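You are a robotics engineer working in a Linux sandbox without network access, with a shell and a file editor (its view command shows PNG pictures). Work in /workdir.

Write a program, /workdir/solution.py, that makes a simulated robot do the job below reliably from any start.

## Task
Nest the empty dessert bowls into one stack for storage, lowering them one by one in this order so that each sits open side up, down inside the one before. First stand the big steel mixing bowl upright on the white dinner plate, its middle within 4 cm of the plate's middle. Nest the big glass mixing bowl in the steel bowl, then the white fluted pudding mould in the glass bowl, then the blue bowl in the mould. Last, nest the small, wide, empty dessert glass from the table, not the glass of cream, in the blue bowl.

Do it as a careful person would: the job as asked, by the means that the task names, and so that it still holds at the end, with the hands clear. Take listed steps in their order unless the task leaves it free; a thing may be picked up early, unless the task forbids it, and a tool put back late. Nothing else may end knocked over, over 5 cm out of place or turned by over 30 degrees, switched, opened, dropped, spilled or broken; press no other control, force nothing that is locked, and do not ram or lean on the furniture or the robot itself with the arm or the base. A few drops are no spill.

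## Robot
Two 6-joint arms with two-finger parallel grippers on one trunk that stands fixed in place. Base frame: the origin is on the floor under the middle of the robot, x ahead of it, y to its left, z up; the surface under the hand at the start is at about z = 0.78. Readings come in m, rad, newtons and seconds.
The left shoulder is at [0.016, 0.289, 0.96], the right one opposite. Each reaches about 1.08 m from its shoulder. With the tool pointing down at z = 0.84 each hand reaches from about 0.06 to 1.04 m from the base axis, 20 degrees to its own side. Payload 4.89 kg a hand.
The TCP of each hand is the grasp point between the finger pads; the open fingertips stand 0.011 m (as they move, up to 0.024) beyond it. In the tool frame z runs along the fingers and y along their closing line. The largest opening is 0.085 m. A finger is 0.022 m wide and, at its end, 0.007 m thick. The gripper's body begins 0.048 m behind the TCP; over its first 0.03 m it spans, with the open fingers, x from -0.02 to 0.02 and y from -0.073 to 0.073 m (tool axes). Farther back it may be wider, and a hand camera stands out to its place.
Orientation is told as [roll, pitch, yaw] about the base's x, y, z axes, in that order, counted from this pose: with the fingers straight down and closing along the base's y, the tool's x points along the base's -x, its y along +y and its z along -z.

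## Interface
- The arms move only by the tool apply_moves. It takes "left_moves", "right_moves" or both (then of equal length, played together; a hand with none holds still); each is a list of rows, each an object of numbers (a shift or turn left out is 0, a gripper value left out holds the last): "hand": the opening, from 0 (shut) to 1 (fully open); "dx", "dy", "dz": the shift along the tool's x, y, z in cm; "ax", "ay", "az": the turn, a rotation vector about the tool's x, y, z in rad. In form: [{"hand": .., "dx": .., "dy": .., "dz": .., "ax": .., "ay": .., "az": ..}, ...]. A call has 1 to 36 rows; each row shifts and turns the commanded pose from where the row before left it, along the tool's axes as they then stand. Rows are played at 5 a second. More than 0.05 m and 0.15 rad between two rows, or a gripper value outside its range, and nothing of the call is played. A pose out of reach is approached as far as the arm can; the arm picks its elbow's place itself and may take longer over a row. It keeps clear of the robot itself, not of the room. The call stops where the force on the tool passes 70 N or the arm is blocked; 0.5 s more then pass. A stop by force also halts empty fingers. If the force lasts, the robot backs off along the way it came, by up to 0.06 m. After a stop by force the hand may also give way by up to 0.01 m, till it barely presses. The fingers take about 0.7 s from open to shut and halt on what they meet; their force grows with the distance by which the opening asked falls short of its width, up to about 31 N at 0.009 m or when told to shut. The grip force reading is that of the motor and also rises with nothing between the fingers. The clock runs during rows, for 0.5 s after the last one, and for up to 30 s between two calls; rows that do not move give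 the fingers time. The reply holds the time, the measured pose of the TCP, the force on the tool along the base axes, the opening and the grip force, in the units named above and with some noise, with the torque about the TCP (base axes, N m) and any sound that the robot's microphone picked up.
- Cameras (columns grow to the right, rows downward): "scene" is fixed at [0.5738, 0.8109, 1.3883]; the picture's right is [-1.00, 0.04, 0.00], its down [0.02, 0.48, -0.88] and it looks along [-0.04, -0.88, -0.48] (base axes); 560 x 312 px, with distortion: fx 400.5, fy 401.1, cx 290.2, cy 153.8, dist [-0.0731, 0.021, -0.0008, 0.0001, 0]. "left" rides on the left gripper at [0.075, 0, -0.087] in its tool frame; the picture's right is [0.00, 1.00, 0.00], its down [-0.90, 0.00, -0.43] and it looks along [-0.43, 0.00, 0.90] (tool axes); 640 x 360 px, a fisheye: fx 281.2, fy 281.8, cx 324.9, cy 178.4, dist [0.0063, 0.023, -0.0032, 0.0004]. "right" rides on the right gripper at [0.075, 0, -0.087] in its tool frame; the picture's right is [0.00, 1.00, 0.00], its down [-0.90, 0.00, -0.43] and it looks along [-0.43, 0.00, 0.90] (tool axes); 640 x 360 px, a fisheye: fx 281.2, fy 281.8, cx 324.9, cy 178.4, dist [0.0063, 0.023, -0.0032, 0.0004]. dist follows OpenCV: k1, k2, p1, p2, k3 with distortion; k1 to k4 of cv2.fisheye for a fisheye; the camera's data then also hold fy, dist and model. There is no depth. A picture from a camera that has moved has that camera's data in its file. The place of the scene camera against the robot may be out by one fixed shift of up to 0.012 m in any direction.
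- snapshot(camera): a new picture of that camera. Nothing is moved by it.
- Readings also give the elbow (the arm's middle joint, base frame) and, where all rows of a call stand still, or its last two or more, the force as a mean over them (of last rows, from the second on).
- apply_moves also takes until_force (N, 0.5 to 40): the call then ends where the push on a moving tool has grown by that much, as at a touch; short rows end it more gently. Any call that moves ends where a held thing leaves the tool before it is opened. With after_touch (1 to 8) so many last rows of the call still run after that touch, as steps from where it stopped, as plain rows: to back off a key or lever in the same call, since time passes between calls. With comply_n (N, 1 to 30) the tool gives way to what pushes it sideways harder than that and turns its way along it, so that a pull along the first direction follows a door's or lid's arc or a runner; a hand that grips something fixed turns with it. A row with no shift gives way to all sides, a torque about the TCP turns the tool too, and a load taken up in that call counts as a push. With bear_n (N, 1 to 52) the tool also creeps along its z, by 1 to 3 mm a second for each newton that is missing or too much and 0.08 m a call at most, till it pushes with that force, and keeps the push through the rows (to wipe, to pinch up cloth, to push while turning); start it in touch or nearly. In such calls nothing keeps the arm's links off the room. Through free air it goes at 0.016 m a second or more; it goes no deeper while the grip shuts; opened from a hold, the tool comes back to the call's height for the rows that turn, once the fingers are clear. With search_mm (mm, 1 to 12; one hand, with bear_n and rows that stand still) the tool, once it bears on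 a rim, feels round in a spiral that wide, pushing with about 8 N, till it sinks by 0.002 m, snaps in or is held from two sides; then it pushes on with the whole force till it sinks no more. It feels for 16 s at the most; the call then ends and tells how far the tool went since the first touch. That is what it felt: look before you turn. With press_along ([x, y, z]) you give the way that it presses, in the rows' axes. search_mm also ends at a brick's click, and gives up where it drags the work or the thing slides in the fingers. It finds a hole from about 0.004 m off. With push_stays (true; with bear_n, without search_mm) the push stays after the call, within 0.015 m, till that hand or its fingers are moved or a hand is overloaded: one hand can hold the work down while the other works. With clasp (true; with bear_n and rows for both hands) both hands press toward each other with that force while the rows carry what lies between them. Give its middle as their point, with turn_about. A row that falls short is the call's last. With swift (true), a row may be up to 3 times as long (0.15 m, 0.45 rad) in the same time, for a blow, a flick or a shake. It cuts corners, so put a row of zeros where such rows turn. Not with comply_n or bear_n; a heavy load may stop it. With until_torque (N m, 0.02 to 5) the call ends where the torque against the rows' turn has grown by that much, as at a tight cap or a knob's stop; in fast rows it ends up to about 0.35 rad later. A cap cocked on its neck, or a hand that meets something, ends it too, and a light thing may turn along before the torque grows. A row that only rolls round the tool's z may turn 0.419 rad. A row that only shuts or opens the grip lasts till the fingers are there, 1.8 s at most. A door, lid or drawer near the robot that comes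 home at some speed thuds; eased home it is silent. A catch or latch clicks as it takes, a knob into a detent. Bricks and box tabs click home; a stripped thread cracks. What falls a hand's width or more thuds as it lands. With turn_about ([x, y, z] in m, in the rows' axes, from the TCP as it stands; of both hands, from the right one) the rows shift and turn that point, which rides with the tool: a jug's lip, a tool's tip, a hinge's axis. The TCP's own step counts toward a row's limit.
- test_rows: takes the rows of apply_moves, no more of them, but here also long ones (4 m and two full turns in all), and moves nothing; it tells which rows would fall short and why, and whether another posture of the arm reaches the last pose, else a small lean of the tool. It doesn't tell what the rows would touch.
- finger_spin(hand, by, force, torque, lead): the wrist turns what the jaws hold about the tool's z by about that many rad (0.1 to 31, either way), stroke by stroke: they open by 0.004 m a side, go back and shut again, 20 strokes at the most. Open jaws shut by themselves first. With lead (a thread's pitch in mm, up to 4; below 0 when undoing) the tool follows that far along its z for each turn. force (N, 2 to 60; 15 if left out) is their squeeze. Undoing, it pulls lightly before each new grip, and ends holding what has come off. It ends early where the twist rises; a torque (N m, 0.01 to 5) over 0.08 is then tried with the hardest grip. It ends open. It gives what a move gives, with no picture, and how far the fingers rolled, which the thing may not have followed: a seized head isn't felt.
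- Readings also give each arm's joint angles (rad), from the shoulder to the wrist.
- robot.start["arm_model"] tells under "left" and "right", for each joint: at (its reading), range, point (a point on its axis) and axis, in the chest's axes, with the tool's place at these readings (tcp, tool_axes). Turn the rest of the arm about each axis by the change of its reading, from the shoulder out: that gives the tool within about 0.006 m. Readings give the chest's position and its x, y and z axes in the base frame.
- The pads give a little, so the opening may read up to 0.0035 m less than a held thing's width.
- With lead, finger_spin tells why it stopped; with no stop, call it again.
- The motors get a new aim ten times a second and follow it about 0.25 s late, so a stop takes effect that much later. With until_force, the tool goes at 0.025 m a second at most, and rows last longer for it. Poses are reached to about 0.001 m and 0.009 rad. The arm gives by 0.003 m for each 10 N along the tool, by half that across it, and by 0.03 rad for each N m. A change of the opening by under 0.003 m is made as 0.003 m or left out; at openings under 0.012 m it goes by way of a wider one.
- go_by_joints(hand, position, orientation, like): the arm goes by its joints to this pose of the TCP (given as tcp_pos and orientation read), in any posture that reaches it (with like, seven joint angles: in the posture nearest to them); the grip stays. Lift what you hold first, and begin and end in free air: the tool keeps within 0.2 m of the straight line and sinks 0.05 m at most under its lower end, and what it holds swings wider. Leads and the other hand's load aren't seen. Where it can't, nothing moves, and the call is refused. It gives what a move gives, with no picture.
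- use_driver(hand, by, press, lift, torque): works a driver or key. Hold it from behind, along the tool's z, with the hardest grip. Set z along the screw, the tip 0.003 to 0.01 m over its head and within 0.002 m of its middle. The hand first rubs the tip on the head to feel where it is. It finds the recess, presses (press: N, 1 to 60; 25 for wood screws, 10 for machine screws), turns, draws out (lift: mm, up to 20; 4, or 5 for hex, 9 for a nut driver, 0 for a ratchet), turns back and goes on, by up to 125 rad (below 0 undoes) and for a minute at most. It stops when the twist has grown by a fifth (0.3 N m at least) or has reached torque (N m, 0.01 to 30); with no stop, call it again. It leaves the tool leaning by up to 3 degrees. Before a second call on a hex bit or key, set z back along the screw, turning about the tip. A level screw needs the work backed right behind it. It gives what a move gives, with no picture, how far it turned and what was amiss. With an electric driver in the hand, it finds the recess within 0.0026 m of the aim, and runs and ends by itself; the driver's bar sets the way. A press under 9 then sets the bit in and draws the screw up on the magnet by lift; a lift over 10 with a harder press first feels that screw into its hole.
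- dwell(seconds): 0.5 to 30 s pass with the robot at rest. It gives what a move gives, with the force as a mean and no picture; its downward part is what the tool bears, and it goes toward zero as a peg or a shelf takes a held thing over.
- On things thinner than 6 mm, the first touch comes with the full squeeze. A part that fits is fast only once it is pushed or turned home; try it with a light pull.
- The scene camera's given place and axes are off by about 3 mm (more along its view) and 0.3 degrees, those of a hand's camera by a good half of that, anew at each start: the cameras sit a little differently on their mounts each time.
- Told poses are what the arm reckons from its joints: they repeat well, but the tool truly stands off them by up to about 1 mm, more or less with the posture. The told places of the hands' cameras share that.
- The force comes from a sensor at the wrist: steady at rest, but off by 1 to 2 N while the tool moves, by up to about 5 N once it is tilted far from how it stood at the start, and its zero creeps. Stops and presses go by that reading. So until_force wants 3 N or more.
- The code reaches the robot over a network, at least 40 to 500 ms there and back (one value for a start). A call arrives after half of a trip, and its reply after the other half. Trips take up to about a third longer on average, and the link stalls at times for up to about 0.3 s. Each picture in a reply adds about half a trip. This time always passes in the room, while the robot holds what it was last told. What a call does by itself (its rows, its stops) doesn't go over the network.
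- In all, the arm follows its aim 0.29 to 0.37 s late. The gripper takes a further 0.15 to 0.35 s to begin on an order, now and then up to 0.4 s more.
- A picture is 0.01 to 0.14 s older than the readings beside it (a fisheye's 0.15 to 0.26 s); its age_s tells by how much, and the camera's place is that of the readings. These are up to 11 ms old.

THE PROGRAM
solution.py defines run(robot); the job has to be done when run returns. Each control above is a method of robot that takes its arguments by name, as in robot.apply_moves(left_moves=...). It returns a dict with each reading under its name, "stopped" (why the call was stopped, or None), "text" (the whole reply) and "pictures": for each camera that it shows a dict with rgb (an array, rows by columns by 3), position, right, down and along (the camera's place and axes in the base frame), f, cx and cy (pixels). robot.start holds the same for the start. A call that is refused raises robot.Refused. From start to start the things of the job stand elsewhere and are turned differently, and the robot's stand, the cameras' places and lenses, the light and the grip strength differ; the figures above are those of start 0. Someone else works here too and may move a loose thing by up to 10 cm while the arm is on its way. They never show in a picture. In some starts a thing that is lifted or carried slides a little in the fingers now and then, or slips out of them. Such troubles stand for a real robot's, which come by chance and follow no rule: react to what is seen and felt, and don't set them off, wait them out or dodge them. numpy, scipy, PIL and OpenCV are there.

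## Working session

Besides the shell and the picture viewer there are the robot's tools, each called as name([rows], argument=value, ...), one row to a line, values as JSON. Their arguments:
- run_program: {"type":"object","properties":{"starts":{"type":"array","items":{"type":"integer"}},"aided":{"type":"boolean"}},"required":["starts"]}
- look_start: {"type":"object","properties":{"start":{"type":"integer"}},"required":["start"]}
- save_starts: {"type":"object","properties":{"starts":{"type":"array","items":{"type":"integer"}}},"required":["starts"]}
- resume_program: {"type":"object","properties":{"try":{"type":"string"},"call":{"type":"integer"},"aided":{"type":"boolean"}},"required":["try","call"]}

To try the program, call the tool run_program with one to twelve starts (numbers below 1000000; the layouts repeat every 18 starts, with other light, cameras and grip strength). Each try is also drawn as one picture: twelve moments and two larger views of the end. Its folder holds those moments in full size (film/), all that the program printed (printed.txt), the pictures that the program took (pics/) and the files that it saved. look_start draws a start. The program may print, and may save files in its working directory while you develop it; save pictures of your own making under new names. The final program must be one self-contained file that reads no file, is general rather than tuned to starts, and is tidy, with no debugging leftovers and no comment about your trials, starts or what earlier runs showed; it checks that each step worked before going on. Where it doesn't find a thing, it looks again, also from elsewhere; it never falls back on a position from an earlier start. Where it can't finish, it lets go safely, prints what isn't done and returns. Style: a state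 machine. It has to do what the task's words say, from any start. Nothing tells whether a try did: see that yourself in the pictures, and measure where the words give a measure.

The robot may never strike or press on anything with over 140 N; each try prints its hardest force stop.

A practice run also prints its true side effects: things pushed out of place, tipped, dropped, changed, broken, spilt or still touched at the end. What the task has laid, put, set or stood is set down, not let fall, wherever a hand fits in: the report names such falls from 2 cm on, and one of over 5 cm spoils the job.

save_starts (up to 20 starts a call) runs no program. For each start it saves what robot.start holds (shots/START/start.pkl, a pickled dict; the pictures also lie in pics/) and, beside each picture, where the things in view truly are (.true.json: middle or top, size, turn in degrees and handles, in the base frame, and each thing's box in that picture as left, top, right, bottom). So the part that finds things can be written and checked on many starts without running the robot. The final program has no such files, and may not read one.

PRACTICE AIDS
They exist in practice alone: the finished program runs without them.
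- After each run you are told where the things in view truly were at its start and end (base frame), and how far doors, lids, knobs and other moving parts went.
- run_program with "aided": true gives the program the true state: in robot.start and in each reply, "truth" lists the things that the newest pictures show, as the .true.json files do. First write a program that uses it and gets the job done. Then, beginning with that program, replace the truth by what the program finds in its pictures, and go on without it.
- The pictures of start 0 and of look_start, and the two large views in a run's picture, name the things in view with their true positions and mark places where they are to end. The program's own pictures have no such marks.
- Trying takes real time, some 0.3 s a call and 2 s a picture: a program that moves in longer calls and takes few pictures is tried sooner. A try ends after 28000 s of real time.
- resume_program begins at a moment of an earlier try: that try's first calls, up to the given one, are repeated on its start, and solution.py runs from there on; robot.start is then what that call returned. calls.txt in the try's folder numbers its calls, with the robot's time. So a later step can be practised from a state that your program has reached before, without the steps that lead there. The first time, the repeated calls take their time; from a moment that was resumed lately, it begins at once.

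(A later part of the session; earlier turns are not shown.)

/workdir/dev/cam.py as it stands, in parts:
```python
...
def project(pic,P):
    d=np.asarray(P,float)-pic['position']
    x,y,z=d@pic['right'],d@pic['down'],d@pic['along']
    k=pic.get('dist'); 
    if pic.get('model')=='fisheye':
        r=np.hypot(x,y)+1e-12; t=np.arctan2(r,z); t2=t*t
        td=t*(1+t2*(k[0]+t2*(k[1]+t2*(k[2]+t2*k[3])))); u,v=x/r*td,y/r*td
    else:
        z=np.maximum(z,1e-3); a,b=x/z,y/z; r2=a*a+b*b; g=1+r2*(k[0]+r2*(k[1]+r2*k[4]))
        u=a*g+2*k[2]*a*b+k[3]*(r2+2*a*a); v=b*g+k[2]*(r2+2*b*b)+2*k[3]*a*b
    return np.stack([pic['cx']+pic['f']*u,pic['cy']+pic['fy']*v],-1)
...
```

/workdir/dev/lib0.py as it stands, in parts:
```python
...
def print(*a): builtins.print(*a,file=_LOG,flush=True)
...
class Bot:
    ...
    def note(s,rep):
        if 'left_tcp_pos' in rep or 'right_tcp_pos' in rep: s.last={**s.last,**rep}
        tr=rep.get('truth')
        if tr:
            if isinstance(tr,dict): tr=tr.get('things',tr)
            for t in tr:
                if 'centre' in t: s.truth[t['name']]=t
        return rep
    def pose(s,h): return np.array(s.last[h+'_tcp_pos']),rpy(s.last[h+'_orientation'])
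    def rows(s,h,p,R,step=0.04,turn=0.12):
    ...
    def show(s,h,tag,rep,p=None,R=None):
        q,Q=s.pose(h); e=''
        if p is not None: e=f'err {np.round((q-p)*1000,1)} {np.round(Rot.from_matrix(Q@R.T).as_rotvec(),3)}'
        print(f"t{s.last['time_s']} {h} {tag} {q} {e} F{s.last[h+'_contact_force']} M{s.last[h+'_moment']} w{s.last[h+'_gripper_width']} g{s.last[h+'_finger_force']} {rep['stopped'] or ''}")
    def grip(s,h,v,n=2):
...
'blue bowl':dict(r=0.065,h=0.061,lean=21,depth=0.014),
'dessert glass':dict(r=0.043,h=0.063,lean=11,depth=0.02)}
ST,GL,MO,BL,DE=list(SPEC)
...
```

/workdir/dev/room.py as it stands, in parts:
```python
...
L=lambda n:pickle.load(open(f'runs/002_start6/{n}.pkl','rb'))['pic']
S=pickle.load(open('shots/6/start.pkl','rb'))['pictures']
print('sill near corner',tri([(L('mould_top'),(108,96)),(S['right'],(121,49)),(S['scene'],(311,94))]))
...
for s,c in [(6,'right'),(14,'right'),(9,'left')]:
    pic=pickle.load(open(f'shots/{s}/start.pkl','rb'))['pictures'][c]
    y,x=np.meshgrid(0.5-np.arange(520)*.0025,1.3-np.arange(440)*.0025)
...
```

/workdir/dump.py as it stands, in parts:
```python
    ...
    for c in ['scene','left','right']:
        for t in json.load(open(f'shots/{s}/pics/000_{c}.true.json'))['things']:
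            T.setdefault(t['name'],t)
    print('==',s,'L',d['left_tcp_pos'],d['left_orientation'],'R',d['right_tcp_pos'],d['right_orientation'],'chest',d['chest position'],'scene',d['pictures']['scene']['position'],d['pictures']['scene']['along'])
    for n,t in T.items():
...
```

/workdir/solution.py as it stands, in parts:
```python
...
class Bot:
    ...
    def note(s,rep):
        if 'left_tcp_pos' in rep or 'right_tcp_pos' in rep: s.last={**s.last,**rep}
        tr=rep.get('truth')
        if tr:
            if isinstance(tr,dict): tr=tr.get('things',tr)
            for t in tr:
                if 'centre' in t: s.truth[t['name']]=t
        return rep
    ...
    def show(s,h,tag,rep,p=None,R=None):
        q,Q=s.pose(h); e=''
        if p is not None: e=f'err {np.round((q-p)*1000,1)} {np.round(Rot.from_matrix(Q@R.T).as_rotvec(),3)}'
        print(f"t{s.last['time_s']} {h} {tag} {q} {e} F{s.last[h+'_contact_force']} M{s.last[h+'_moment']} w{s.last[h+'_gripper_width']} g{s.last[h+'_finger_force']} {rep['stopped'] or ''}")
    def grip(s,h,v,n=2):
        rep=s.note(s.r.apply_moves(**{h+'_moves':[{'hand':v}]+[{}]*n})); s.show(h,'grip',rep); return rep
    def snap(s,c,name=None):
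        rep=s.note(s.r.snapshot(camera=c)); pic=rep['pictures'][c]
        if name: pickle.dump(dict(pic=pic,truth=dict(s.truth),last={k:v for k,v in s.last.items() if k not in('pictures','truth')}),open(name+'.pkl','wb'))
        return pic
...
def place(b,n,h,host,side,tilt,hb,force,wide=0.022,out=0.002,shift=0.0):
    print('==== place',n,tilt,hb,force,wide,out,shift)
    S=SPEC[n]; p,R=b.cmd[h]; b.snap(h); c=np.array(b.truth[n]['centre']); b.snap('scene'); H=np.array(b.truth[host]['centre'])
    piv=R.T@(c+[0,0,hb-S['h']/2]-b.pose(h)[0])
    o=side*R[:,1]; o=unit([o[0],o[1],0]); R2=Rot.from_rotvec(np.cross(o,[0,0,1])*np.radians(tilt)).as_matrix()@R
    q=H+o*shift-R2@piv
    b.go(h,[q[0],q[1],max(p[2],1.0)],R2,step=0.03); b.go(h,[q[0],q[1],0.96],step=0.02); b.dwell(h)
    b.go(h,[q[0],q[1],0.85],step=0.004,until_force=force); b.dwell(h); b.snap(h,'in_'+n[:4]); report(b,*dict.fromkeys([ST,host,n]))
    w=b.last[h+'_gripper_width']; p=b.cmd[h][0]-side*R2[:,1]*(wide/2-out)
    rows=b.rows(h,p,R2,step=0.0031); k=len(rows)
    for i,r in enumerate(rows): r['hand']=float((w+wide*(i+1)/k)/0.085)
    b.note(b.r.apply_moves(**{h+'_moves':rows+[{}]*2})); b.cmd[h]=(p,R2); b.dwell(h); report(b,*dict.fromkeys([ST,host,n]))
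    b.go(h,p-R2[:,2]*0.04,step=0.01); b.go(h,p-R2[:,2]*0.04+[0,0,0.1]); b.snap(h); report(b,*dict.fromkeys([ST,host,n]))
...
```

View /tmp/m.png

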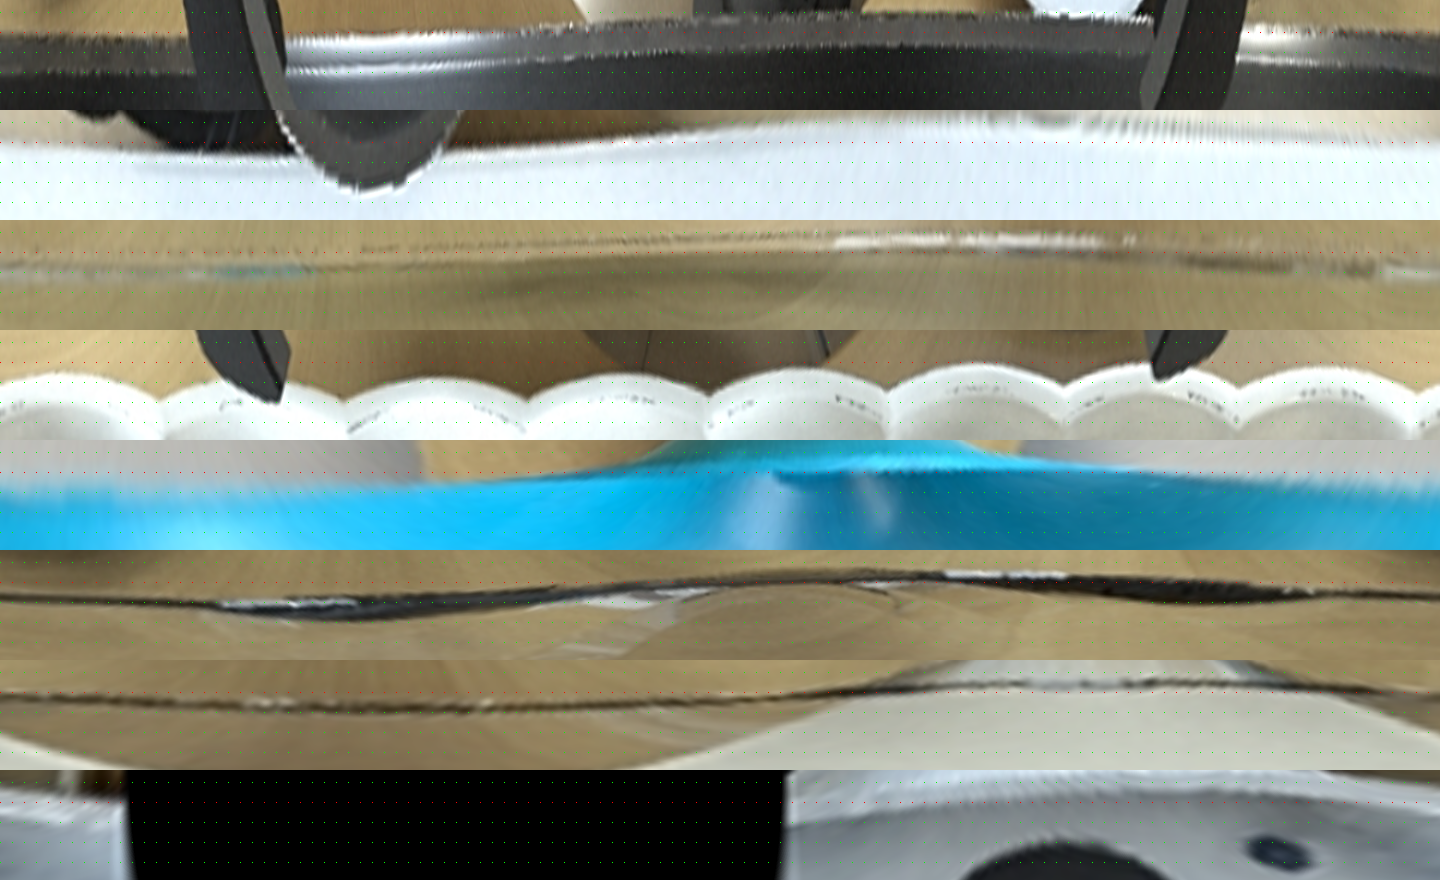

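```bash
cd /workdir; cat > src/p0_head.py <<'E'
"""Nest the dessert bowls into one stack on the dinner plate.

Every vessel is a body of revolution of known size, so it is found by its rim:
a circle that is searched for, and then fitted, in the hand camera's pictures.
The right hand pinches a vessel by its wall, carries it over the stack and sets
it down with the gripped side raised, so that the outer finger is never caught
between two walls. A state machine drives the steps and checks each one.
"""
from dataclasses import dataclass

import cv2
import numpy as np
from scipy.spatial.transform import Rotation

UP = np.array([0.0, 0.0, 1.0])
TABLE_Z = 0.78


@dataclass(frozen=True)
class Kind:
    """The shape and look of a thing (m)."""
    name: str
    radius: float            # outer edge of the rim
    inner: float             # inner edge of the rim
    height: float
    foot: float              # radius of what it stands on
    colour: str              # of its inside, seen from above
    flutes: int = 0
    flute_depth: float = 0.0


PLATE = Kind("dinner plate", 0.134, 0.134, 0.024, 0.090, "white")
STEEL = Kind("steel mixing bowl", 0.129, 0.121, 0.124, 0.050, "grey")
GLASS = Kind("glass mixing bowl", 0.115, 0.1105, 0.099, 0.060, "clear")
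MOULD = Kind("fluted pudding mould", 0.088, 0.082, 0.079, 0.058, "white", 8, 0.008)
BLUE = Kind("blue bowl", 0.066, 0.0625, 0.060, 0.036, "blue")
DESSERT = Kind("dessert glass", 0.0445, 0.042, 0.062, 0.026, "clear")
CREAM = Kind("drinking glass", 0.0395, 0.0375, 0.092, 0.036, "white")
BLENDER = Kind("blender base", 0.057, 0.051, 0.155, 0.100, "white")
KINDS = (PLATE, STEEL, BLUE, MOULD, GLASS, BLENDER, CREAM, DESSERT)   # plainest first


def unit(v):
    return v / np.linalg.norm(v, axis=-1, keepdims=True)


def turn(rotvec):
    return Rotation.from_rotvec(rotvec).as_matrix()


def level_direction(angle):
    return np.stack([np.cos(angle), np.sin(angle), np.zeros_like(angle)], -1)


def gap(a, b):
    """Distance between two points, seen from above."""
    return np.linalg.norm(np.asarray(a)[..., :2] - np.asarray(b)[..., :2], axis=-1)


def gripper_boxes(width):
    """Boxes (x, y and z spans in the tool frame) that enclose the gripper."""
    half = width / 2
    tip = 0.024 - 0.013 * (width / 0.085) ** 2
    knuckle = 0.062 + 0.13 * width
    boxes = [((-0.038, 0.038), (-0.042, 0.042), (-0.150, -0.075)),
             ((-0.020, 0.020), (-0.035, 0.035), (-0.075, -0.048))]
    for side in (-1, 1):
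        for x, inner, outer, back, front in (
                (0.011, half, half + 0.013, tip - 0.040, tip),
                (0.016, half, half + 0.034, tip - 0.056, tip - 0.040),
                (0.020, half / 2, (half + 0.034 + knuckle) / 2, tip - 0.072, tip - 0.056),
                (0.020, 0.0, knuckle, -0.090, tip - 0.072)):
            boxes.append(((-x, x), (side * inner, side * outer), (back, front)))
    return boxes


def box_points(box, count=2):
    return np.stack(np.meshgrid(*(np.linspace(*span, count) for span in box)), -1).reshape(-1, 3)

E
cat > src/p1_vision.py <<'E'

# ---------------------------------------------------------------- vision

class View:
    """One picture with its camera, turned into a field of edge directions."""

    def __init__(self, picture, tool=None):
        self.lens = picture
        self.told_position = self.position = np.asarray(picture["position"], float)
        self.told_axes = self.axes = np.column_stack([picture[k] for k in ("right", "down", "along")])
        self.rgb = cv2.GaussianBlur(picture["rgb"].astype(np.float32), (0, 0), 0.8)
        clear = self._clear_pixels(tool)
        gx, gy = (cv2.Sobel(self.rgb, cv2.CV_32F, *order, scale=0.125) for order in ((1, 0), (0, 1)))
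        xx, yy, xy = (gx * gx).mean(2), (gy * gy).mean(2), (gx * gy).mean(2)
        strength = np.sqrt(xx + yy) + 1e-6
        grain = 1.0 + 2.0 * np.median(strength[clear > 0])
        strongest = cv2.dilate(strength, np.ones((5, 5), np.uint8))
        weight = clear / (strength * (strongest + grain))
        edges = np.dstack([(xx - yy) * weight, 2 * xy * weight])      # doubled angle, length 0..1
        self.fine = np.dstack([edges, clear])
        self.coarse = np.dstack([1.5 * cv2.GaussianBlur(edges, (0, 0), 2.0), clear])

    def _clear_pixels(self, tool):
        """1 where the picture shows the room, 0 on the own fingers and the lens's border."""
        rows, columns = self.rgb.shape[:2]
        clear = np.zeros((rows, columns), np.uint8)
        clear[2:-2, 2:-2] = 1
        if tool is not None:
            v, u = np.mgrid[:rows, :columns]
            clear[np.hypot(u - self.lens["cx"], v - self.lens["cy"]) > 0.485 * columns] = 0
            position, axes, width = tool
            hidden = np.zeros_like(clear)
            for box in gripper_boxes(width):
                pixels = self.project(position + box_points(box, 3) @ axes.T)
                cv2.fillConvexPoly(hidden, cv2.convexHull(np.round(pixels).astype(np.int32)), 1)
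            clear[cv2.dilate(hidden, np.ones((11, 11), np.uint8)) > 0] = 0
        return clear.astype(np.float32)

    def remount(self, mount):
        """Correct the camera's place by a shift and a turn, both in its own axes."""
        self.position = self.told_position + self.told_axes @ mount[:3]
        self.axes = self.told_axes @ turn(mount[3:])

    def project(self, points):
        x, y, z = np.moveaxis((points - self.position) @ self.axes, -1, 0)
        k = self.lens["dist"]
        if self.lens["model"] == "fisheye":
            off_axis = np.hypot(x, y) + 1e-9
            angle = np.arctan2(off_axis, z)
            a2 = angle * angle
            scale = angle * (1 + a2 * (k[0] + a2 * (k[1] + a2 * (k[2] + a2 * k[3])))) / off_axis
            u, v = x * scale, y * scale
        else:
            a, b = (np.clip(c / np.maximum(z, 1e-3), -1.5, 1.5) for c in (x, y))
            r2 = a * a + b * b
            scale = 1 + r2 * (k[0] + r2 * (k[1] + r2 * k[4]))
            u = a * scale + 2 * k[2] * a * b + k[3] * (r2 + 2 * a * a)
            v = b * scale + 2 * k[3] * a * b + k[2] * (r2 + 2 * b * b)
        return np.stack([self.lens["cx"] + self.lens["f"] * u, self.lens["cy"] + self.lens["fy"] * v], -1)

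    @staticmethod
    def sample(image, pixels):
        where = pixels.reshape(-1, pixels.shape[-2], 2).astype(np.float32)
        return cv2.remap(image, where, None, cv2.INTER_LINEAR).reshape(*pixels.shape[:-1], -1)

    def follow(self, loops, coarse=False):
        """For each point of closed curves: how well an edge runs along there, and whether it is in view."""
        pixels = self.project(loops)
        du, dv = np.moveaxis(np.roll(pixels, -1, -2) - np.roll(pixels, 1, -2), -1, 0)
        c, s, clear = np.moveaxis(self.sample(self.coarse if coarse else self.fine, pixels), -1, 0)
        return (c * (dv * dv - du * du) - 2 * s * du * dv) / (du * du + dv * dv + 1e-9), clear

    def ring_map(self, kind, grid):
        """Edge support and visible share of a level rim centred on each point of a square grid."""
        pixels = self.project(grid)
        c, s, clear = np.moveaxis(self.sample(self.coarse, pixels), -1, 0)
        across = level_direction(np.arctan2(s, c) / 2)[..., :2]
        on_table = [(np.gradient(pixels, axis=a) * across).sum(-1) for a in (0, 1)]
        doubled, size = 2 * np.arctan2(on_table[1], on_table[0]), np.hypot(c, s)
        pitch = grid[1, 0, 0] - grid[0, 0, 0]
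        reach = int(kind.radius / pitch) + 3
        x, y = np.mgrid[-reach:reach + 1, -reach:reach + 1] * pitch
        middle = (kind.radius + kind.inner - kind.flute_depth * 0.7) / 2
        ring = np.exp(-0.5 * ((np.hypot(x, y) - middle) / (0.002 + (kind.radius - middle) / 2)) ** 2)
        ring /= ring.sum()

        def sweep(image, kernel):
            return cv2.filter2D(image.astype(np.float32), -1, kernel, borderType=cv2.BORDER_CONSTANT)

        bearing = 2 * np.arctan2(y, x)
        return (sweep(size * np.cos(doubled), ring * np.cos(bearing))
                + sweep(size * np.sin(doubled), ring * np.sin(bearing))), sweep(clear, ring)


@dataclass
class Rim:
    """A vessel's rim in the room; the third of its axes points out of the opening."""
    kind: Kind
    centre: np.ndarray
    axes: np.ndarray
    support: float = 0.0     # share of its visible length that lies on an edge
    seen: float = 0.0        # visible share of its length, in the best view

    @property
    def tilt(self):
        return float(np.degrees(np.arccos(np.clip(self.axes[2, 2], -1, 1))))

    @property
    def base(self):
        return self.centre - self.kind.height * self.axes[:, 2]


def rim_loops(kind, centres, axes, count=96):
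    """Outer and inner edge of the rim for a batch of poses: (pose, edge, point, xyz)."""
    angle = (np.arange(count) + 0.5) * 2 * np.pi / count
    dent = kind.flute_depth * (1 - np.abs(np.cos(kind.flutes * angle / 2)))
    local = (np.array([[kind.radius], [kind.inner]]) - dent)[..., None] * level_direction(angle)
    return centres[:, None, None] + local[None] @ np.swapaxes(axes, 1, 2)[:, None]


def rim_scores(views, kind, centres, axes, coarse):
    loops = rim_loops(kind, centres, axes, 48 if coarse else 96)
    total, seen = 0.0, 0.0
    for view in views:
        along, clear = view.follow(loops, coarse)
        total = total + (along.mean(2) @ [0.65, 0.35])
        seen = seen + clear.mean((1, 2))
    return total / (seen + 0.15)


def rate(views, rim):
    """Fill in how much of a rim is in view and how much of that lies on an edge."""
    loops = rim_loops(rim.kind, rim.centre[None], rim.axes[None])[0]
    band = np.concatenate([rim.centre + (loops - rim.centre) * (1 + d / rim.kind.radius) for d in (-0.001, 0, 0.001)])
    looks = [view.follow(band) for view in views]
    on_edge = sum(((along.max(0) > 0.35) * clear.min(0)).mean() for along, clear in looks)
    seen = [clear.min(0).mean() for _, clear in looks]
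    rim.support, rim.seen = float(on_edge / (sum(seen) + 0.03)), float(max(seen))
    return rim


def fit_rim(views, start, shift, swing=(0.0, 0.0, 0.0), pivot=None, frame=np.eye(3), firmness=0.01):
    """Move a rim to where the pictures' edges are, by a shrinking random search.

    shift and swing are the likely errors of `start`, along and about the axes
    of `frame`; it swings about `pivot`. A fluted rim also turns on its own axis.
    """
    kind = start.kind
    pivot = start.centre if pivot is None else pivot
    spread = np.array([*shift, *swing, 1.6 / kind.flutes if kind.flutes else 0.0])
    free = int(np.count_nonzero(spread))

    def poses(steps):
        x = steps * spread
        swung = turn(x[:, 3:6] @ frame.T)
        return (pivot + x[:, :3] @ frame.T + swung @ (start.centre - pivot),
                swung @ start.axes @ turn(x[:, 6:] * UP))

    rng = np.random.default_rng(0)
    batch = 30 * free + 20
    elite = np.zeros((1, 7))
    schedule = [(True, 6, None), (True, 2, 0.6), (True, 1, 0.5)] + [(False, 1, 0.5)] * (2 + free)
    for coarse, batches, blur in schedule:
        steps = rng.normal(size=(batch * batches, 7)) * (spread > 0)
        if blur:
            scatter = np.cov(elite.T) + 1e-5 * np.eye(7)
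            steps = elite[rng.integers(len(elite), size=len(steps))] + blur * steps @ np.linalg.cholesky(scatter).T
            steps = np.vstack([elite, steps * (spread > 0)])
        score = rim_scores(views, kind, *poses(steps), coarse) - firmness * (steps[:, :6] ** 2).sum(1) / 2
        elite = steps[np.argsort(-score)[:batch // 6]]
    centre, axes = poses(elite[:1])
    return rate(views, Rim(kind, centre[0], axes[0]))


def colour_at(views, points):
    """Median brightness and warmth (red less blue) at points of the room, per view that shows them."""
    colours = []
    for view in views:
        pixels = view.project(points)[None]
        rgb = view.sample(view.rgb, pixels)[0][view.sample(view.fine, pixels)[0, :, 2] > 0.5]
        shown = len(rgb) > 0.4 * len(points)
        colours.append([np.median(rgb.mean(1)), np.median((rgb[:, 0] - rgb[:, 2]) / (rgb.sum(1) + 1))]
                       if shown else [np.nan, np.nan])
    return np.array(colours)


def looks_like(views, rim):
    """Whether the inside of a rim has its kind's colour, judged against the wooden top."""
    angle = np.arange(60) * 2.4
    disc = level_direction(angle) * np.sqrt(np.linspace(0, 1, 60))[:, None]
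    inside = colour_at(views, rim.centre - 0.015 * UP + 0.65 * rim.kind.inner * disc @ rim.axes.T)
    wood = np.array([view.wood for view in views])
    shown = ~np.isnan(inside[:, 0])
    if not shown.any():
        return False
    bright, warm = np.median(inside[shown] / wood[shown], axis=0)
    return {"white": bright > 0.95 and -0.8 < warm < 0.6,
            "grey": bright < 1.0 and -0.8 < warm < 0.6,
            "blue": warm < -0.6,
            "clear": 0.5 < bright < 1.6 and warm > 0.45}[rim.kind.colour]


def find_on_table(views, kind, taken, around=(0.72, -0.1), span=0.56):
    """The best rim of this kind that stands upright on the table, clear of the rims `taken`; or None."""
    pitch = 0.003
    ticks = np.arange(-span - kind.radius, span + kind.radius, pitch)
    grid = np.stack(np.broadcast_arrays(around[0] + ticks[:, None], around[1] + ticks[None],
                                        TABLE_Z + kind.height), -1)
    support, seen = np.sum([view.ring_map(kind, grid) for view in views], axis=0)
    score = support / (seen + 0.5)
    score[np.abs(grid[..., :2] - around[:2]).max(-1) > span] = 0
    for other in taken:
        score[gap(grid, other.centre) < 0.7 * (other.kind.radius + kind.radius)] = 0
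    found = []
    for _ in range(4):
        peak = grid[np.unravel_index(np.argmax(score), score.shape)]
        score[gap(grid, peak) < 0.03] = 0
        rim = fit_rim(views, Rim(kind, peak, np.eye(3)), (0.003, 0.003, 0.0))
        if rim.seen > 0.45 and rim.support > 0.55 and looks_like(views, rim):
            found.append(rim)
            if rim.support > 0.85:
                break
    return max(found, key=lambda r: r.support, default=None)

E
python3 - <<'E'
s=open('/workdir/src/p1_vision.py').read()
s=s.replace("""        self.coarse = np.dstack([1.5 * cv2.GaussianBlur(edges, (0, 0), 2.0), clear])
""","""        self.coarse = np.dstack([1.5 * cv2.GaussianBlur(edges, (0, 0), 2.0), clear])
        self.wood = self._wood_colour(clear)

    def _wood_colour(self, clear):
        \"\"\"Brightness and warmth of the wooden top: the warmest part of the picture.\"\"\"
        rgb = self.rgb[::4, ::4][clear[::4, ::4] > 0]
        warmth = (rgb[:, 0] - rgb[:, 2]) / (rgb.sum(1) + 1)
        wooden = warmth >= np.quantile(warmth, 0.7)
        return np.median(rgb[wooden].mean(1)), max(np.median(warmth[wooden]), 0.08)
""")
open('/workdir/src/p1_vision.py','w').write(s)
E
cat > dev/t1.py <<'E'
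import pickle,json,sys,time
exec(open('src/p0_head.py').read()+open('src/p1_vision.py').read())
R0=np.diag([-1.,1,-1])
def tool(d,h): return np.array(d[h+'_tcp_pos']),Rotation.from_euler('xyz',d[h+'_orientation']).as_matrix()@R0,d[h+'_gripper_width']
for s in range(18):
    d=pickle.load(open(f'shots/{s}/start.pkl','rb')); T={}
    for c in ['scene','left','right']:
        for t in json.load(open(f'shots/{s}/pics/000_{c}.true.json'))['things']:
            if 'centre' in t: T[t['name']]=np.array(t['centre'])
    T.setdefault('drinking glass',T['dessert glass']+[0.088,-0.161,0]); T.setdefault('blender base',T['dessert glass']+[0.175,0.039,0])
    t0=time.time(); V=[View(d['pictures'][c],tool(d,c)) for c in('left','right')]
    taken=[]; line=''
    for k in KINDS:
        r=find_on_table(V,k,taken)
        if r: taken.append(r); line+=f' {k.name[:5]} {gap(r.centre,T[k.name])*1000:3.0f} {r.support:.2f}'
        else: line+=f' {k.name[:5]}  -- ----'
    print(s,line,f'{time.time()-t0:.1f}s')
    if s==5:
        o=[np.hstack([v.rgb[:,:,::-1]*(0.5+0.5*v.fine[...,2:]),np.repeat(np.hypot(v.fine[...,:1],v.fine[...,1:2])*255,3,2)]) for v in V]; cv2.imwrite('/tmp/m.png',np.vstack(o))
E
python3 dev/t1.py
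```

```text
0  dinne   1 0.99 steel   1 0.95 blue    7 0.96 flute   1 0.99 glass   7 0.94 blend   2 0.94 drink   2 0.94 desse   3 0.91 2.4s
1  dinne   4 0.96 steel   4 0.83 blue   -- ---- flute   4 0.99 glass   7 0.89 blend  -- ---- drink  -- ---- desse   7 0.69 3.2s
2  dinne   3 0.99 steel   4 0.93 blue    5 0.88 flute   4 0.96 glass   4 0.87 blend  -- ---- drink  -- ---- desse   6 0.86 2.7s
3  dinne   3 0.98 steel   4 0.92 blue   -- ---- flute   3 0.99 glass   5 0.89 blend  -- ---- drink  42 0.62 desse   5 0.76 2.7s
4  dinne   1 0.98 steel   1 0.97 blue   -- ---- flute   1 0.98 glass   6 0.88 blend   1 0.93 drink   2 0.74 desse   3 0.89 2.6s
5  dinne   1 0.98 steel   2 0.93 blue   -- ---- flute   1 0.98 glass   6 0.92 blend  -- ---- drink  84 0.59 desse   4 0.77 2.8s
6  dinne   3 0.98 steel   5 0.92 blue   -- ---- flute   3 0.97 glass  -- ---- blend  -- ---- drink  -- ---- desse   6 0.77 2.9s
7  dinne   3 0.99 steel   4 0.95 blue   -- ---- flute   2 0.98 glass   3 0.92 blend   3 0.95 drink   1 0.70 desse   5 0.82 2.8s
8  dinne   2 0.63 steel   3 0.85 blue   -- ---- flute   2 0.79 glass   7 0.70 blend   6 0.94 drink  10 0.71 desse   7 0.86 3.1s
9  dinne   4 0.98 steel   4 0.92 blue    8 0.96 flute   5 0.98 glass   5 0.86 blend   2 0.94 drink   3 0.84 desse   4 0.89 2.2s
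10  dinne   3 0.81 steel   4 0.89 blue    8 0.70 flute   3 0.98 glass   7 0.83 blend  -- ---- drink  -- ---- desse   4 0.77 2.2s
11  dinne   2 0.83 steel   4 0.96 blue   -- ---- flute   4 0.95 glass   4 0.93 blend   7 0.96 drink   0 0.76 desse   3 0.66 2.3s
12  dinne   2 0.98 steel   4 0.89 blue   -- ---- flute   1 0.98 glass  -- ---- blend 488 0.57 drink 180 0.58 desse   5 0.87 2.8s
13  dinne   1 0.98 steel   2 0.93 blue   -- ---- flute   2 0.98 glass   6 0.89 blend  -- ---- drink  -- ---- desse   5 0.71 2.8s
14  dinne   3 0.99 steel   5 0.94 blue   -- ---- flute   2 0.97 glass   6 0.90 blend 330 0.56 drink  -- ---- desse   6 0.74 2.9s
15  dinne   3 0.98 steel   4 0.92 blue   -- ---- flute   4 0.99 glass   9 0.93 blend  -- ---- drink  -- ---- desse   6 0.88 2.8s
16  dinne   1 0.98 steel   1 0.92 blue   -- ---- flute   1 0.99 glass   5 0.93 blend  -- ---- drink  -- ---- desse   3 0.79 2.8s
17  dinne   4 0.98 steel   5 0.96 blue   -- ---- flute   1 0.97 glass   4 0.93 blend  62 0.98 drink  63 0.85 desse   5 0.85 2.4s[ WARN:0@16.893] global loadsave.cpp:1063 imwrite_ Unsupported depth image for selected encoder is fallbacked to CV_8U.
```

View /tmp/m.png

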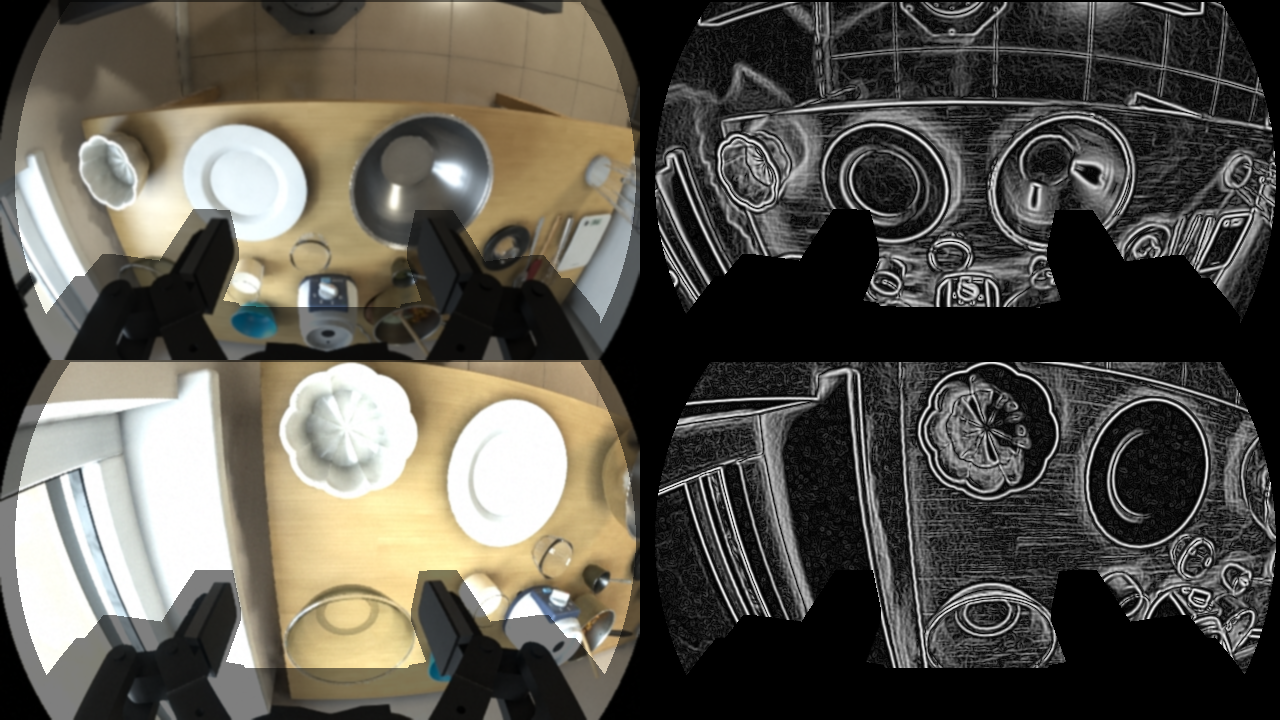

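```bash
cd /workdir; cat >> src/p1_vision.py <<'E'

def calibrate(views, rims):
    """The camera's shift and turn on its mount, from level rims seen with the hand turned various ways."""
    rows, values = [], []
    for index, rim in enumerate(rims):
        for view in views:
            own = fit_rim([view], rim, (0.003, 0.003, 0.0))
            if own.seen < 0.75 or own.support < 0.8:
                continue
            ray = own.centre - view.position
            onto_level = np.eye(3)[:2] - np.outer(ray[:2] / ray[2], UP)
            row = np.zeros((2, 6 + 2 * len(rims)))
            row[:, :3] = -onto_level @ view.axes
            row[:, 3:6] = -onto_level @ np.cross(view.axes.T, ray).T
            row[:, 6 + 2 * index:8 + 2 * index] = np.eye(2)
            noise = 0.002 * ray @ ray / abs(ray[2])
            rows.append(row / noise)
            values.append((own.centre - rim.centre)[:2] / noise)
    rows.append(np.diag(1 / np.array([0.002] * 3 + [0.003] * 3 + [0.01] * 2 * len(rims))))
    values.append(np.zeros(6 + 2 * len(rims)))
    return np.linalg.lstsq(np.vstack(rows), np.concatenate(values), rcond=None)[0][:6]

E
cat > src/p2_arm.py <<'E'

# ---------------------------------------------------------------- the arm

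DOWN = np.diag([-1.0, 1.0, -1.0])        # the tool's axes at orientation zero
FULL_OPENING = 0.085


@dataclass
class Pose:
    position: np.ndarray
    axes: np.ndarray

    @staticmethod
    def pointing_down(position, yaw=0.0, lean=(0.0, 0.0)):
        return Pose(np.array(position, float), turn([*lean, 0.0]) @ turn(yaw * UP) @ DOWN)

    @property
    def angles(self):
        """Yaw, and the lean from straight down as a level rotation vector."""
        lean = np.cross(-UP, self.axes[:, 2])
        lean *= np.arccos(np.clip(-self.axes[2, 2], -1, 1)) / (np.linalg.norm(lean) + 1e-12)
        upright = turn(-lean) @ self.axes @ DOWN
        return np.array([np.arctan2(upright[1, 0], upright[0, 0]), lean[0], lean[1]])

    def shifted(self, by):
        return Pose(self.position + by, self.axes)

    def backed(self, distance):
        return self.shifted(-distance * self.axes[:, 2])

    def at_height(self, z):
        return self.shifted((z - self.position[2]) * UP)

    def carry(self, rim):
        """A rim given in this pose's frame, in the room."""
        return Rim(rim.kind, self.position + self.axes @ rim.centre, self.axes @ rim.axes, rim.support, rim.seen)

    def hold(self, rim):
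        """A rim given in the room, in this pose's frame."""
        return Rim(rim.kind, (rim.centre - self.position) @ self.axes, self.axes.T @ rim.axes, rim.support, rim.seen)


class Arm:
    """One arm: its readings, its reach, and moves between poses."""

    def __init__(self, robot, side):
        self.robot, self.side, self.reading = robot, side, robot.start
        model = robot.start["arm_model"][side]
        chest = np.array(robot.start["chest position"])
        self.joints = [i for i, (low, high) in enumerate(model["range"]) if high > low]
        self.rest, self.limits, self.joint_axes = (np.array(model[k])[self.joints] for k in ("at", "range", "axis"))
        self.joint_points = np.array(model["point"])[self.joints] + chest
        self.rest_tool = Pose(np.array(model["tcp"]) + chest, np.array(model["tool_axes"]).T)
        self.aim = self.pose

    def _read(self, name):
        return np.array(self.reading[f"{self.side}_{name}"], float)

    @property
    def pose(self):
        return Pose(self._read("tcp_pos"), Rotation.from_euler("xyz", self._read("orientation")).as_matrix() @ DOWN)

    @property
    def width(self):
        return float(self._read("gripper_width"))

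    @property
    def squeeze(self):
        return float(self._read("finger_force"))

    @property
    def upward_force(self):
        return float(self._read("contact_force")[2])

    def _forward(self, angles):
        """Tool pose, joint points and joint axes for a batch of joint angles."""
        spin, offset = np.tile(np.eye(3), (len(angles), 1, 1)), np.zeros((len(angles), 3))
        points, axes = [], []
        for point, axis, angle in zip(self.joint_points, self.joint_axes, (angles - self.rest).T):
            points.append(spin @ point + offset)
            axes.append(spin @ axis)
            spin = spin @ turn(angle[:, None] * axis)
            offset = points[-1] - spin @ point
        return (spin @ self.rest_tool.position + offset, spin @ self.rest_tool.axes,
                np.stack(points, 1), np.stack(axes, 1))

    def reach(self, poses):
        """For each pose: the elbow's bend (0 if out of reach) and the points of the joints."""
        positions, wanted = np.array([p.position for p in poses]), np.array([p.axes for p in poses])
        angles = np.tile(self.rest, (len(poses), 1))
        for _ in range(25):
            position, tool, points, axes = self._forward(angles)
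            error = np.hstack([positions - position,
                               0.3 * Rotation.from_matrix(wanted @ np.swapaxes(tool, 1, 2)).as_rotvec()])
            effect = np.concatenate([np.cross(axes, position[:, None] - points), 0.3 * axes], 2)
            step = np.linalg.solve(effect @ np.swapaxes(effect, 1, 2) + 1e-5 * np.eye(6),
                                   effect @ error[..., None])[..., 0]
            step /= np.maximum(1.0, np.abs(step).max(1, keepdims=True) / 0.4)
            angles = np.clip(angles + step, self.limits[:, 0] + 0.1, self.limits[:, 1] - 0.1)
        return angles[:, 2] * (np.linalg.norm(error, axis=1) < 0.001), points

    def within_reach(self, pose):
        """The pose itself, or the nearest one toward the shoulder that is reached at ease."""
        inward = unit((self.joint_points[0] - pose.position) * [1, 1, 0])
        options = [pose.shifted(inward * d) for d in np.arange(0, 0.3, 0.01)]
        return options[int(np.argmax(self.reach(options)[0] > 0.4))]

    def _rows(self, waypoints, speed):
        """Rows through the waypoints, eased in and out of each."""
        rows, here = [], self.aim
        for goal in waypoints:
            origin, angles = here.position, here.angles
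            travel, swing = goal.position - origin, goal.angles - angles
            length = max(np.linalg.norm(travel) / (speed / 5), np.linalg.norm(swing) / min(0.13, speed), 0.01)
            count = np.arange(int(np.ceil(length)) + (2 if length > 1 else 0))
            steps = np.minimum(np.minimum(count + 1, count[::-1] + 1), 3)
            for share in np.cumsum(steps) / steps.sum():
                yaw, *lean = angles + share * swing
                there = Pose.pointing_down(origin + share * travel, yaw, lean)
                values = [*(there.position - here.position) @ here.axes * 100,
                          *Rotation.from_matrix(here.axes.T @ there.axes).as_rotvec()]
                rows.append(dict(zip(("dx", "dy", "dz", "ax", "ay", "az"), map(float, values))))
                here = there
        return rows

    def _play(self, rows, goal, touch=None):
        """Play rows; True if the hand got to the goal without a stop."""
        options = {"until_force": touch} if touch else {}
        for first in range(0, len(rows), 36):
            self.reading = self.robot.apply_moves(**{f"{self.side}_moves": rows[first:first + 36]}, **options)
            if self.reading["stopped"]:
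                break
        pose = self.pose
        arrived = (not self.reading["stopped"] and np.linalg.norm(pose.position - goal.position) < 0.005
                   and np.abs(pose.axes - goal.axes).max() < 0.05)
        self.aim = goal if arrived else pose
        return arrived

    def move(self, *waypoints, speed=0.22, width=None):
        rows = self._rows(waypoints, speed) + [{}, {}]
        if width is not None:
            rows[0]["hand"] = width / FULL_OPENING
        return self._play(rows, waypoints[-1])

    def feel(self, goal, touch, speed=0.025):
        """Move slowly; True if the goal was reached without meeting a push of `touch` newtons."""
        return self._play(self._rows([goal], speed), goal, touch)

    def set_width(self, width):
        self._play([{"hand": width / FULL_OPENING}, {}, {}], self.aim)

    def open_toward(self, goal, width):
        """Open the fingers to `width` in step with a short move."""
        rows, start = self._rows([goal], 0.03), self.width
        done = np.cumsum([np.hypot(row["dy"], row["dz"]) + 1e-6 for row in rows])
        for row, share in zip(rows, done / done[-1]):
            row["hand"] = float(min(1.0, (start + max(0.004, share * (width - start))) / FULL_OPENING))
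        self._play(rows + [{}, {}, {}], goal)

    def look(self, mount):
        self.reading = self.robot.snapshot(camera=self.side)
        pose = self.pose
        view = View(self.reading["pictures"][self.side], (pose.position, pose.axes, self.width))
        view.remount(mount)
        return view

E
cat > src/p3_plan.py <<'E'

# ---------------------------------------------------------------- grips and room

@dataclass(frozen=True)
class Handling:
    """How a vessel is pinched and how it is set into its host (m, degrees, N)."""
    kind: Kind
    host: Kind
    wall: float              # radius of the middle of the wall at the rim
    slope: float             # of the wall there, from the vertical
    depth: float             # of the fingertips below the rim
    thickness: float         # the opening that the pinched wall gives
    weight: float
    tilt: float              # the gripped side is raised by this much when it is set down ...
    pivot: float             # ... about the point this high on its axis
    seat: float              # height of its foot over the host's foot once nested


ORDER = (Handling(STEEL, PLATE, 0.126, 12, 0.036, 0.0155, 3.3, 0, 0.00, 0.006),
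         Handling(GLASS, STEEL, 0.1135, 16, 0.035, 0.0055, 8.5, 16, 0.11, 0.015),
         Handling(MOULD, GLASS, 0.085, 13, 0.032, 0.0136, 8.8, 14, 0.03, 0.009),
         Handling(BLUE, MOULD, 0.065, 21, 0.018, 0.0043, 1.3, 14, 0.03, 0.006),
         Handling(DESSERT, BLUE, 0.043, 11, 0.022, 0.0050, 1.6, 0, 0.00, 0.004))

PAD_REACH = 0.024            # shut fingertips beyond the TCP
GRIP_OPENING = 0.024         # play around the wall before the pinch
TRAVEL_Z = 1.03              # the empty hand passes over everything on the counter
MAX_YAW = 2.0
SILL_Y, SILL_Z = -0.555, (0.885, 0.93)   # the window sill juts out over the counter's right end
WALL_Y = -0.605
CAMERA_BOX = ((0.035, 0.095), (-0.02, 0.02), (-0.12, -0.075))


def grip_pose(handling, rim, bearing, side, extra_lean=0.0):
    """The pinch of the wall at a bearing; side tells whether the tool's y points out (1) or in (-1)."""
    axis = rim.axes[:, 2]
    out = level_direction(bearing)
    out = unit(out - axis * (out @ axis))
    lean = np.radians(handling.slope + extra_lean)
    z = -np.cos(lean) * axis - np.sin(lean) * out
    y = side * (np.cos(lean) * out - np.sin(lean) * axis)
    edge = rim.centre + handling.wall * out + 0.001 * axis
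    return Pose(edge + (handling.depth - PAD_REACH) * z, np.column_stack([np.cross(y, z), y, z]))


def gripper_points(width):
    return np.vstack([box_points(box, 3) for box in gripper_boxes(width) + [CAMERA_BOX]])


def outer_radius(kind, height):
    swell = np.clip(height / kind.height, 0, 1) ** 0.55
    return np.maximum(kind.foot, kind.foot + (kind.radius + 0.002 - kind.foot) * swell)


def shell_points(rim):
    """Points on the outside of a vessel."""
    heights = np.linspace(0, rim.kind.height, 5)
    rings = outer_radius(rim.kind, heights)[:, None, None] * level_direction(np.arange(24) * np.pi / 12)
    return rim.base + (rings + heights[:, None, None] * UP).reshape(-1, 3) @ rim.axes.T


def clearance(points, rims):
    """Least distance (below zero: overlap) of each set of points from the things and the window side."""
    y, z = points[..., 1], points[..., 2]
    room = np.minimum(y - WALL_Y, np.maximum(y - SILL_Y, np.maximum(SILL_Z[0] - z, z - SILL_Z[1])))
    for rim in rims:
        height = (points - rim.base) @ rim.axes[:, 2]
        off_axis = np.linalg.norm(points - rim.base - height[..., None] * rim.axes[:, 2], axis=-1)
        room = np.minimum(room, np.maximum(off_axis - outer_radius(rim.kind, height), height - rim.kind.height))
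    return room.min(-1)


def placed(poses, points):
    """Tool-frame points at each of the poses."""
    return np.array([pose.position + points @ pose.axes.T for pose in poses])


def posture_cost(arm, poses):
    """Grows as the arm gets stretched, folded, twisted or near the wall; infinite out of reach."""
    bend, joints = arm.reach(poses)
    yaw = np.abs([pose.angles[0] for pose in poses])
    near_wall = np.maximum(0, WALL_Y + 0.09 - joints[:, 2:, 1].min(1))
    cost = 4 * np.maximum(0, 0.6 - bend) + 4 * np.maximum(0, bend - 2.2) + 0.1 * yaw ** 2 + 100 * near_wall
    return np.where((bend > 0) & (yaw < MAX_YAW), cost, np.inf)


def plan_grip(arm, handling, rim, others, shunned):
    """The bearing, side and extra lean of the best pinch of a rim, or None."""
    leans = (0.0, 6.0, 12.0) if handling.weight < 2 else (0.0,)
    options = [(bearing, side, lean) for bearing in np.radians(np.arange(0, 360, 10.0))
               for side in (1, -1) for lean in leans]
    grips = [grip_pose(handling, rim, *option) for option in options]
    above = [grip.backed(handling.depth + 0.015) for grip in grips]
    room = clearance(placed(grips, gripper_points(handling.thickness + GRIP_OPENING)), others)
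    bearings, _, leans = np.array(options).T
    toward_shoulder = unit((arm.joint_points[0] - rim.centre) * [1, 1, 0])
    cost = (np.maximum(posture_cost(arm, grips), posture_cost(arm, above))
            + 40 * np.maximum(0, 0.035 - room) + 400 * np.maximum(0, 0.012 - room) + 0.06 * leans
            - 0.25 * level_direction(bearings) @ toward_shoulder
            + 4 * level_direction(bearings) @ rim.axes[:, 2])        # a leaning vessel: by its high side
    for bearing in shunned:
        cost += 0.5 * (np.cos(bearings - bearing) > 0.95)
    best = int(np.argmin(cost))
    return options[best] if np.isfinite(cost[best]) and room[best] > -0.005 else None


def plan_rise(arm, held, others, height):
    """Waypoints that take a just lifted vessel up to a TCP height, aside first where something overhangs it."""
    start = arm.aim
    points = np.vstack([shell_points(held), gripper_points(arm.width)])
    rise = (height - start.position[2]) * UP
    asides = [np.zeros(3)] + [distance * level_direction(bearing) for distance in (0.025, 0.05, 0.075, 0.1)
                              for bearing in np.arange(12) * np.pi / 6]
    options = [(share * aside, aside + rise) for aside in asides for share in (0.0, 1.0)]
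    cost = posture_cost(arm, [start.shifted(top) for _, top in options])
    for index, (low, top) in enumerate(options):
        way = [start.shifted(s * low) for s in (0.5, 1.0)]
        way += [start.shifted(low + s * (top - low)) for s in np.linspace(0.1, 1, 10)]
        room = clearance(placed(way, points), others)
        cost[index] += (300 * np.maximum(0, 0.015 - room).max() + 100 * np.maximum(0, 0.015 - room).mean()
                        + 3 * np.linalg.norm(top[:2]) + np.linalg.norm(low))
    low, top = options[int(np.argmin(cost))]
    return start.shifted(low), start.shifted(top)


def set_down_pose(held, base, bearing, tilt, pivot):
    """The tool's pose that holds a vessel over `base` with its gripped side at `bearing`, raised by `tilt`."""
    axis = held.axes[:, 2]
    out = unit(-held.centre + axis * (held.centre @ axis))
    in_hand = np.column_stack([out, np.cross(axis, out), axis])
    axes = turn(bearing * UP) @ turn([0.0, -np.radians(tilt), 0.0]) @ in_hand.T
    return Pose(base + pivot * UP - axes @ (held.base + pivot * axis), axes)


def viewpoint(target, yaw, height):
    """The upright tool pose from which the hand camera, `height` above a target, has it in clear view."""
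    return Pose.pointing_down(target + (0.075 - 0.3 * height) * level_direction(yaw) + (height - 0.087) * UP, yaw)

E
cat > dev/hooks.py <<'E'

# ---- development hooks
import pickle as _pk, time as _tm
_LOG=open('log.txt','w')
def log(*a): print(*a,file=_LOG,flush=True)
class Rec:
    def __init__(s,robot):
        s._r=robot; s.start=robot.start; s.Refused=robot.Refused; s.truth={}; s.n=0; s.shots=[]; s._note(robot.start); s.tag=''
    def _note(s,rep):
        s.fresh={}
        for t in rep.get('truth') or []:
            if 'centre' in t: s.truth[t['name']]=t; s.fresh[t['name']]=t
    def __getattr__(s,name):
        f=getattr(s._r,name)
        def call(**kw):
            rep=f(**kw); s.n+=1; s._note(rep)
            if name=='snapshot':
                pic=dict(rep['pictures'][kw['camera']]); pic['rgb']=cv2.imencode('.png',pic['rgb'][:,:,::-1])[1]
                s.shots.append(dict(n=s.n,tag=s.tag,pic=pic,truth=dict(s.fresh),read={k:v for k,v in rep.items() if k.startswith('right_')}))
            elif 'right_tcp_pos' in rep:
                log(f"  {s.n} t{rep['time_s']} {name[:5]} {rep['right_tcp_pos']} {rep['right_orientation']} F{rep['right_contact_force']} M{rep['right_moment']} w{rep['right_gripper_width']} g{rep['right_finger_force']} {(rep['stopped'] or '')[:75]}".replace(', ',' '))
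            return rep
        return call
    def save(s): _pk.dump(s.shots,open('shots.pkl','wb'))
E
cat > dev/ex5.py <<'E'
def run(robot):
    r=Rec(robot); arm=Arm(r,'right'); left=Arm(r,'left')
    left.move(Pose.pointing_down([0.36,0.42,1.18]))
    for p,yaw in [((0.62,-0.28,1.18),1.3),((0.50,-0.12,1.18),0),((0.63,-0.08,1.18),-1.3),((0.80,-0.25,1.10),0)]:
        arm.move(Pose.pointing_down(p,yaw),width=0.085); r.tag='survey'; arm.look(np.zeros(6))
    log(robot.test_rows(right_moves=[{'dx':-40.}])['text']); log(robot.test_rows(right_moves=[{'dx':10.}]))
    r.save()
E
cat src/p0_head.py src/p1_vision.py src/p2_arm.py src/p3_plan.py dev/hooks.py dev/ex5.py > solution.py
```

```text
(no output)
```

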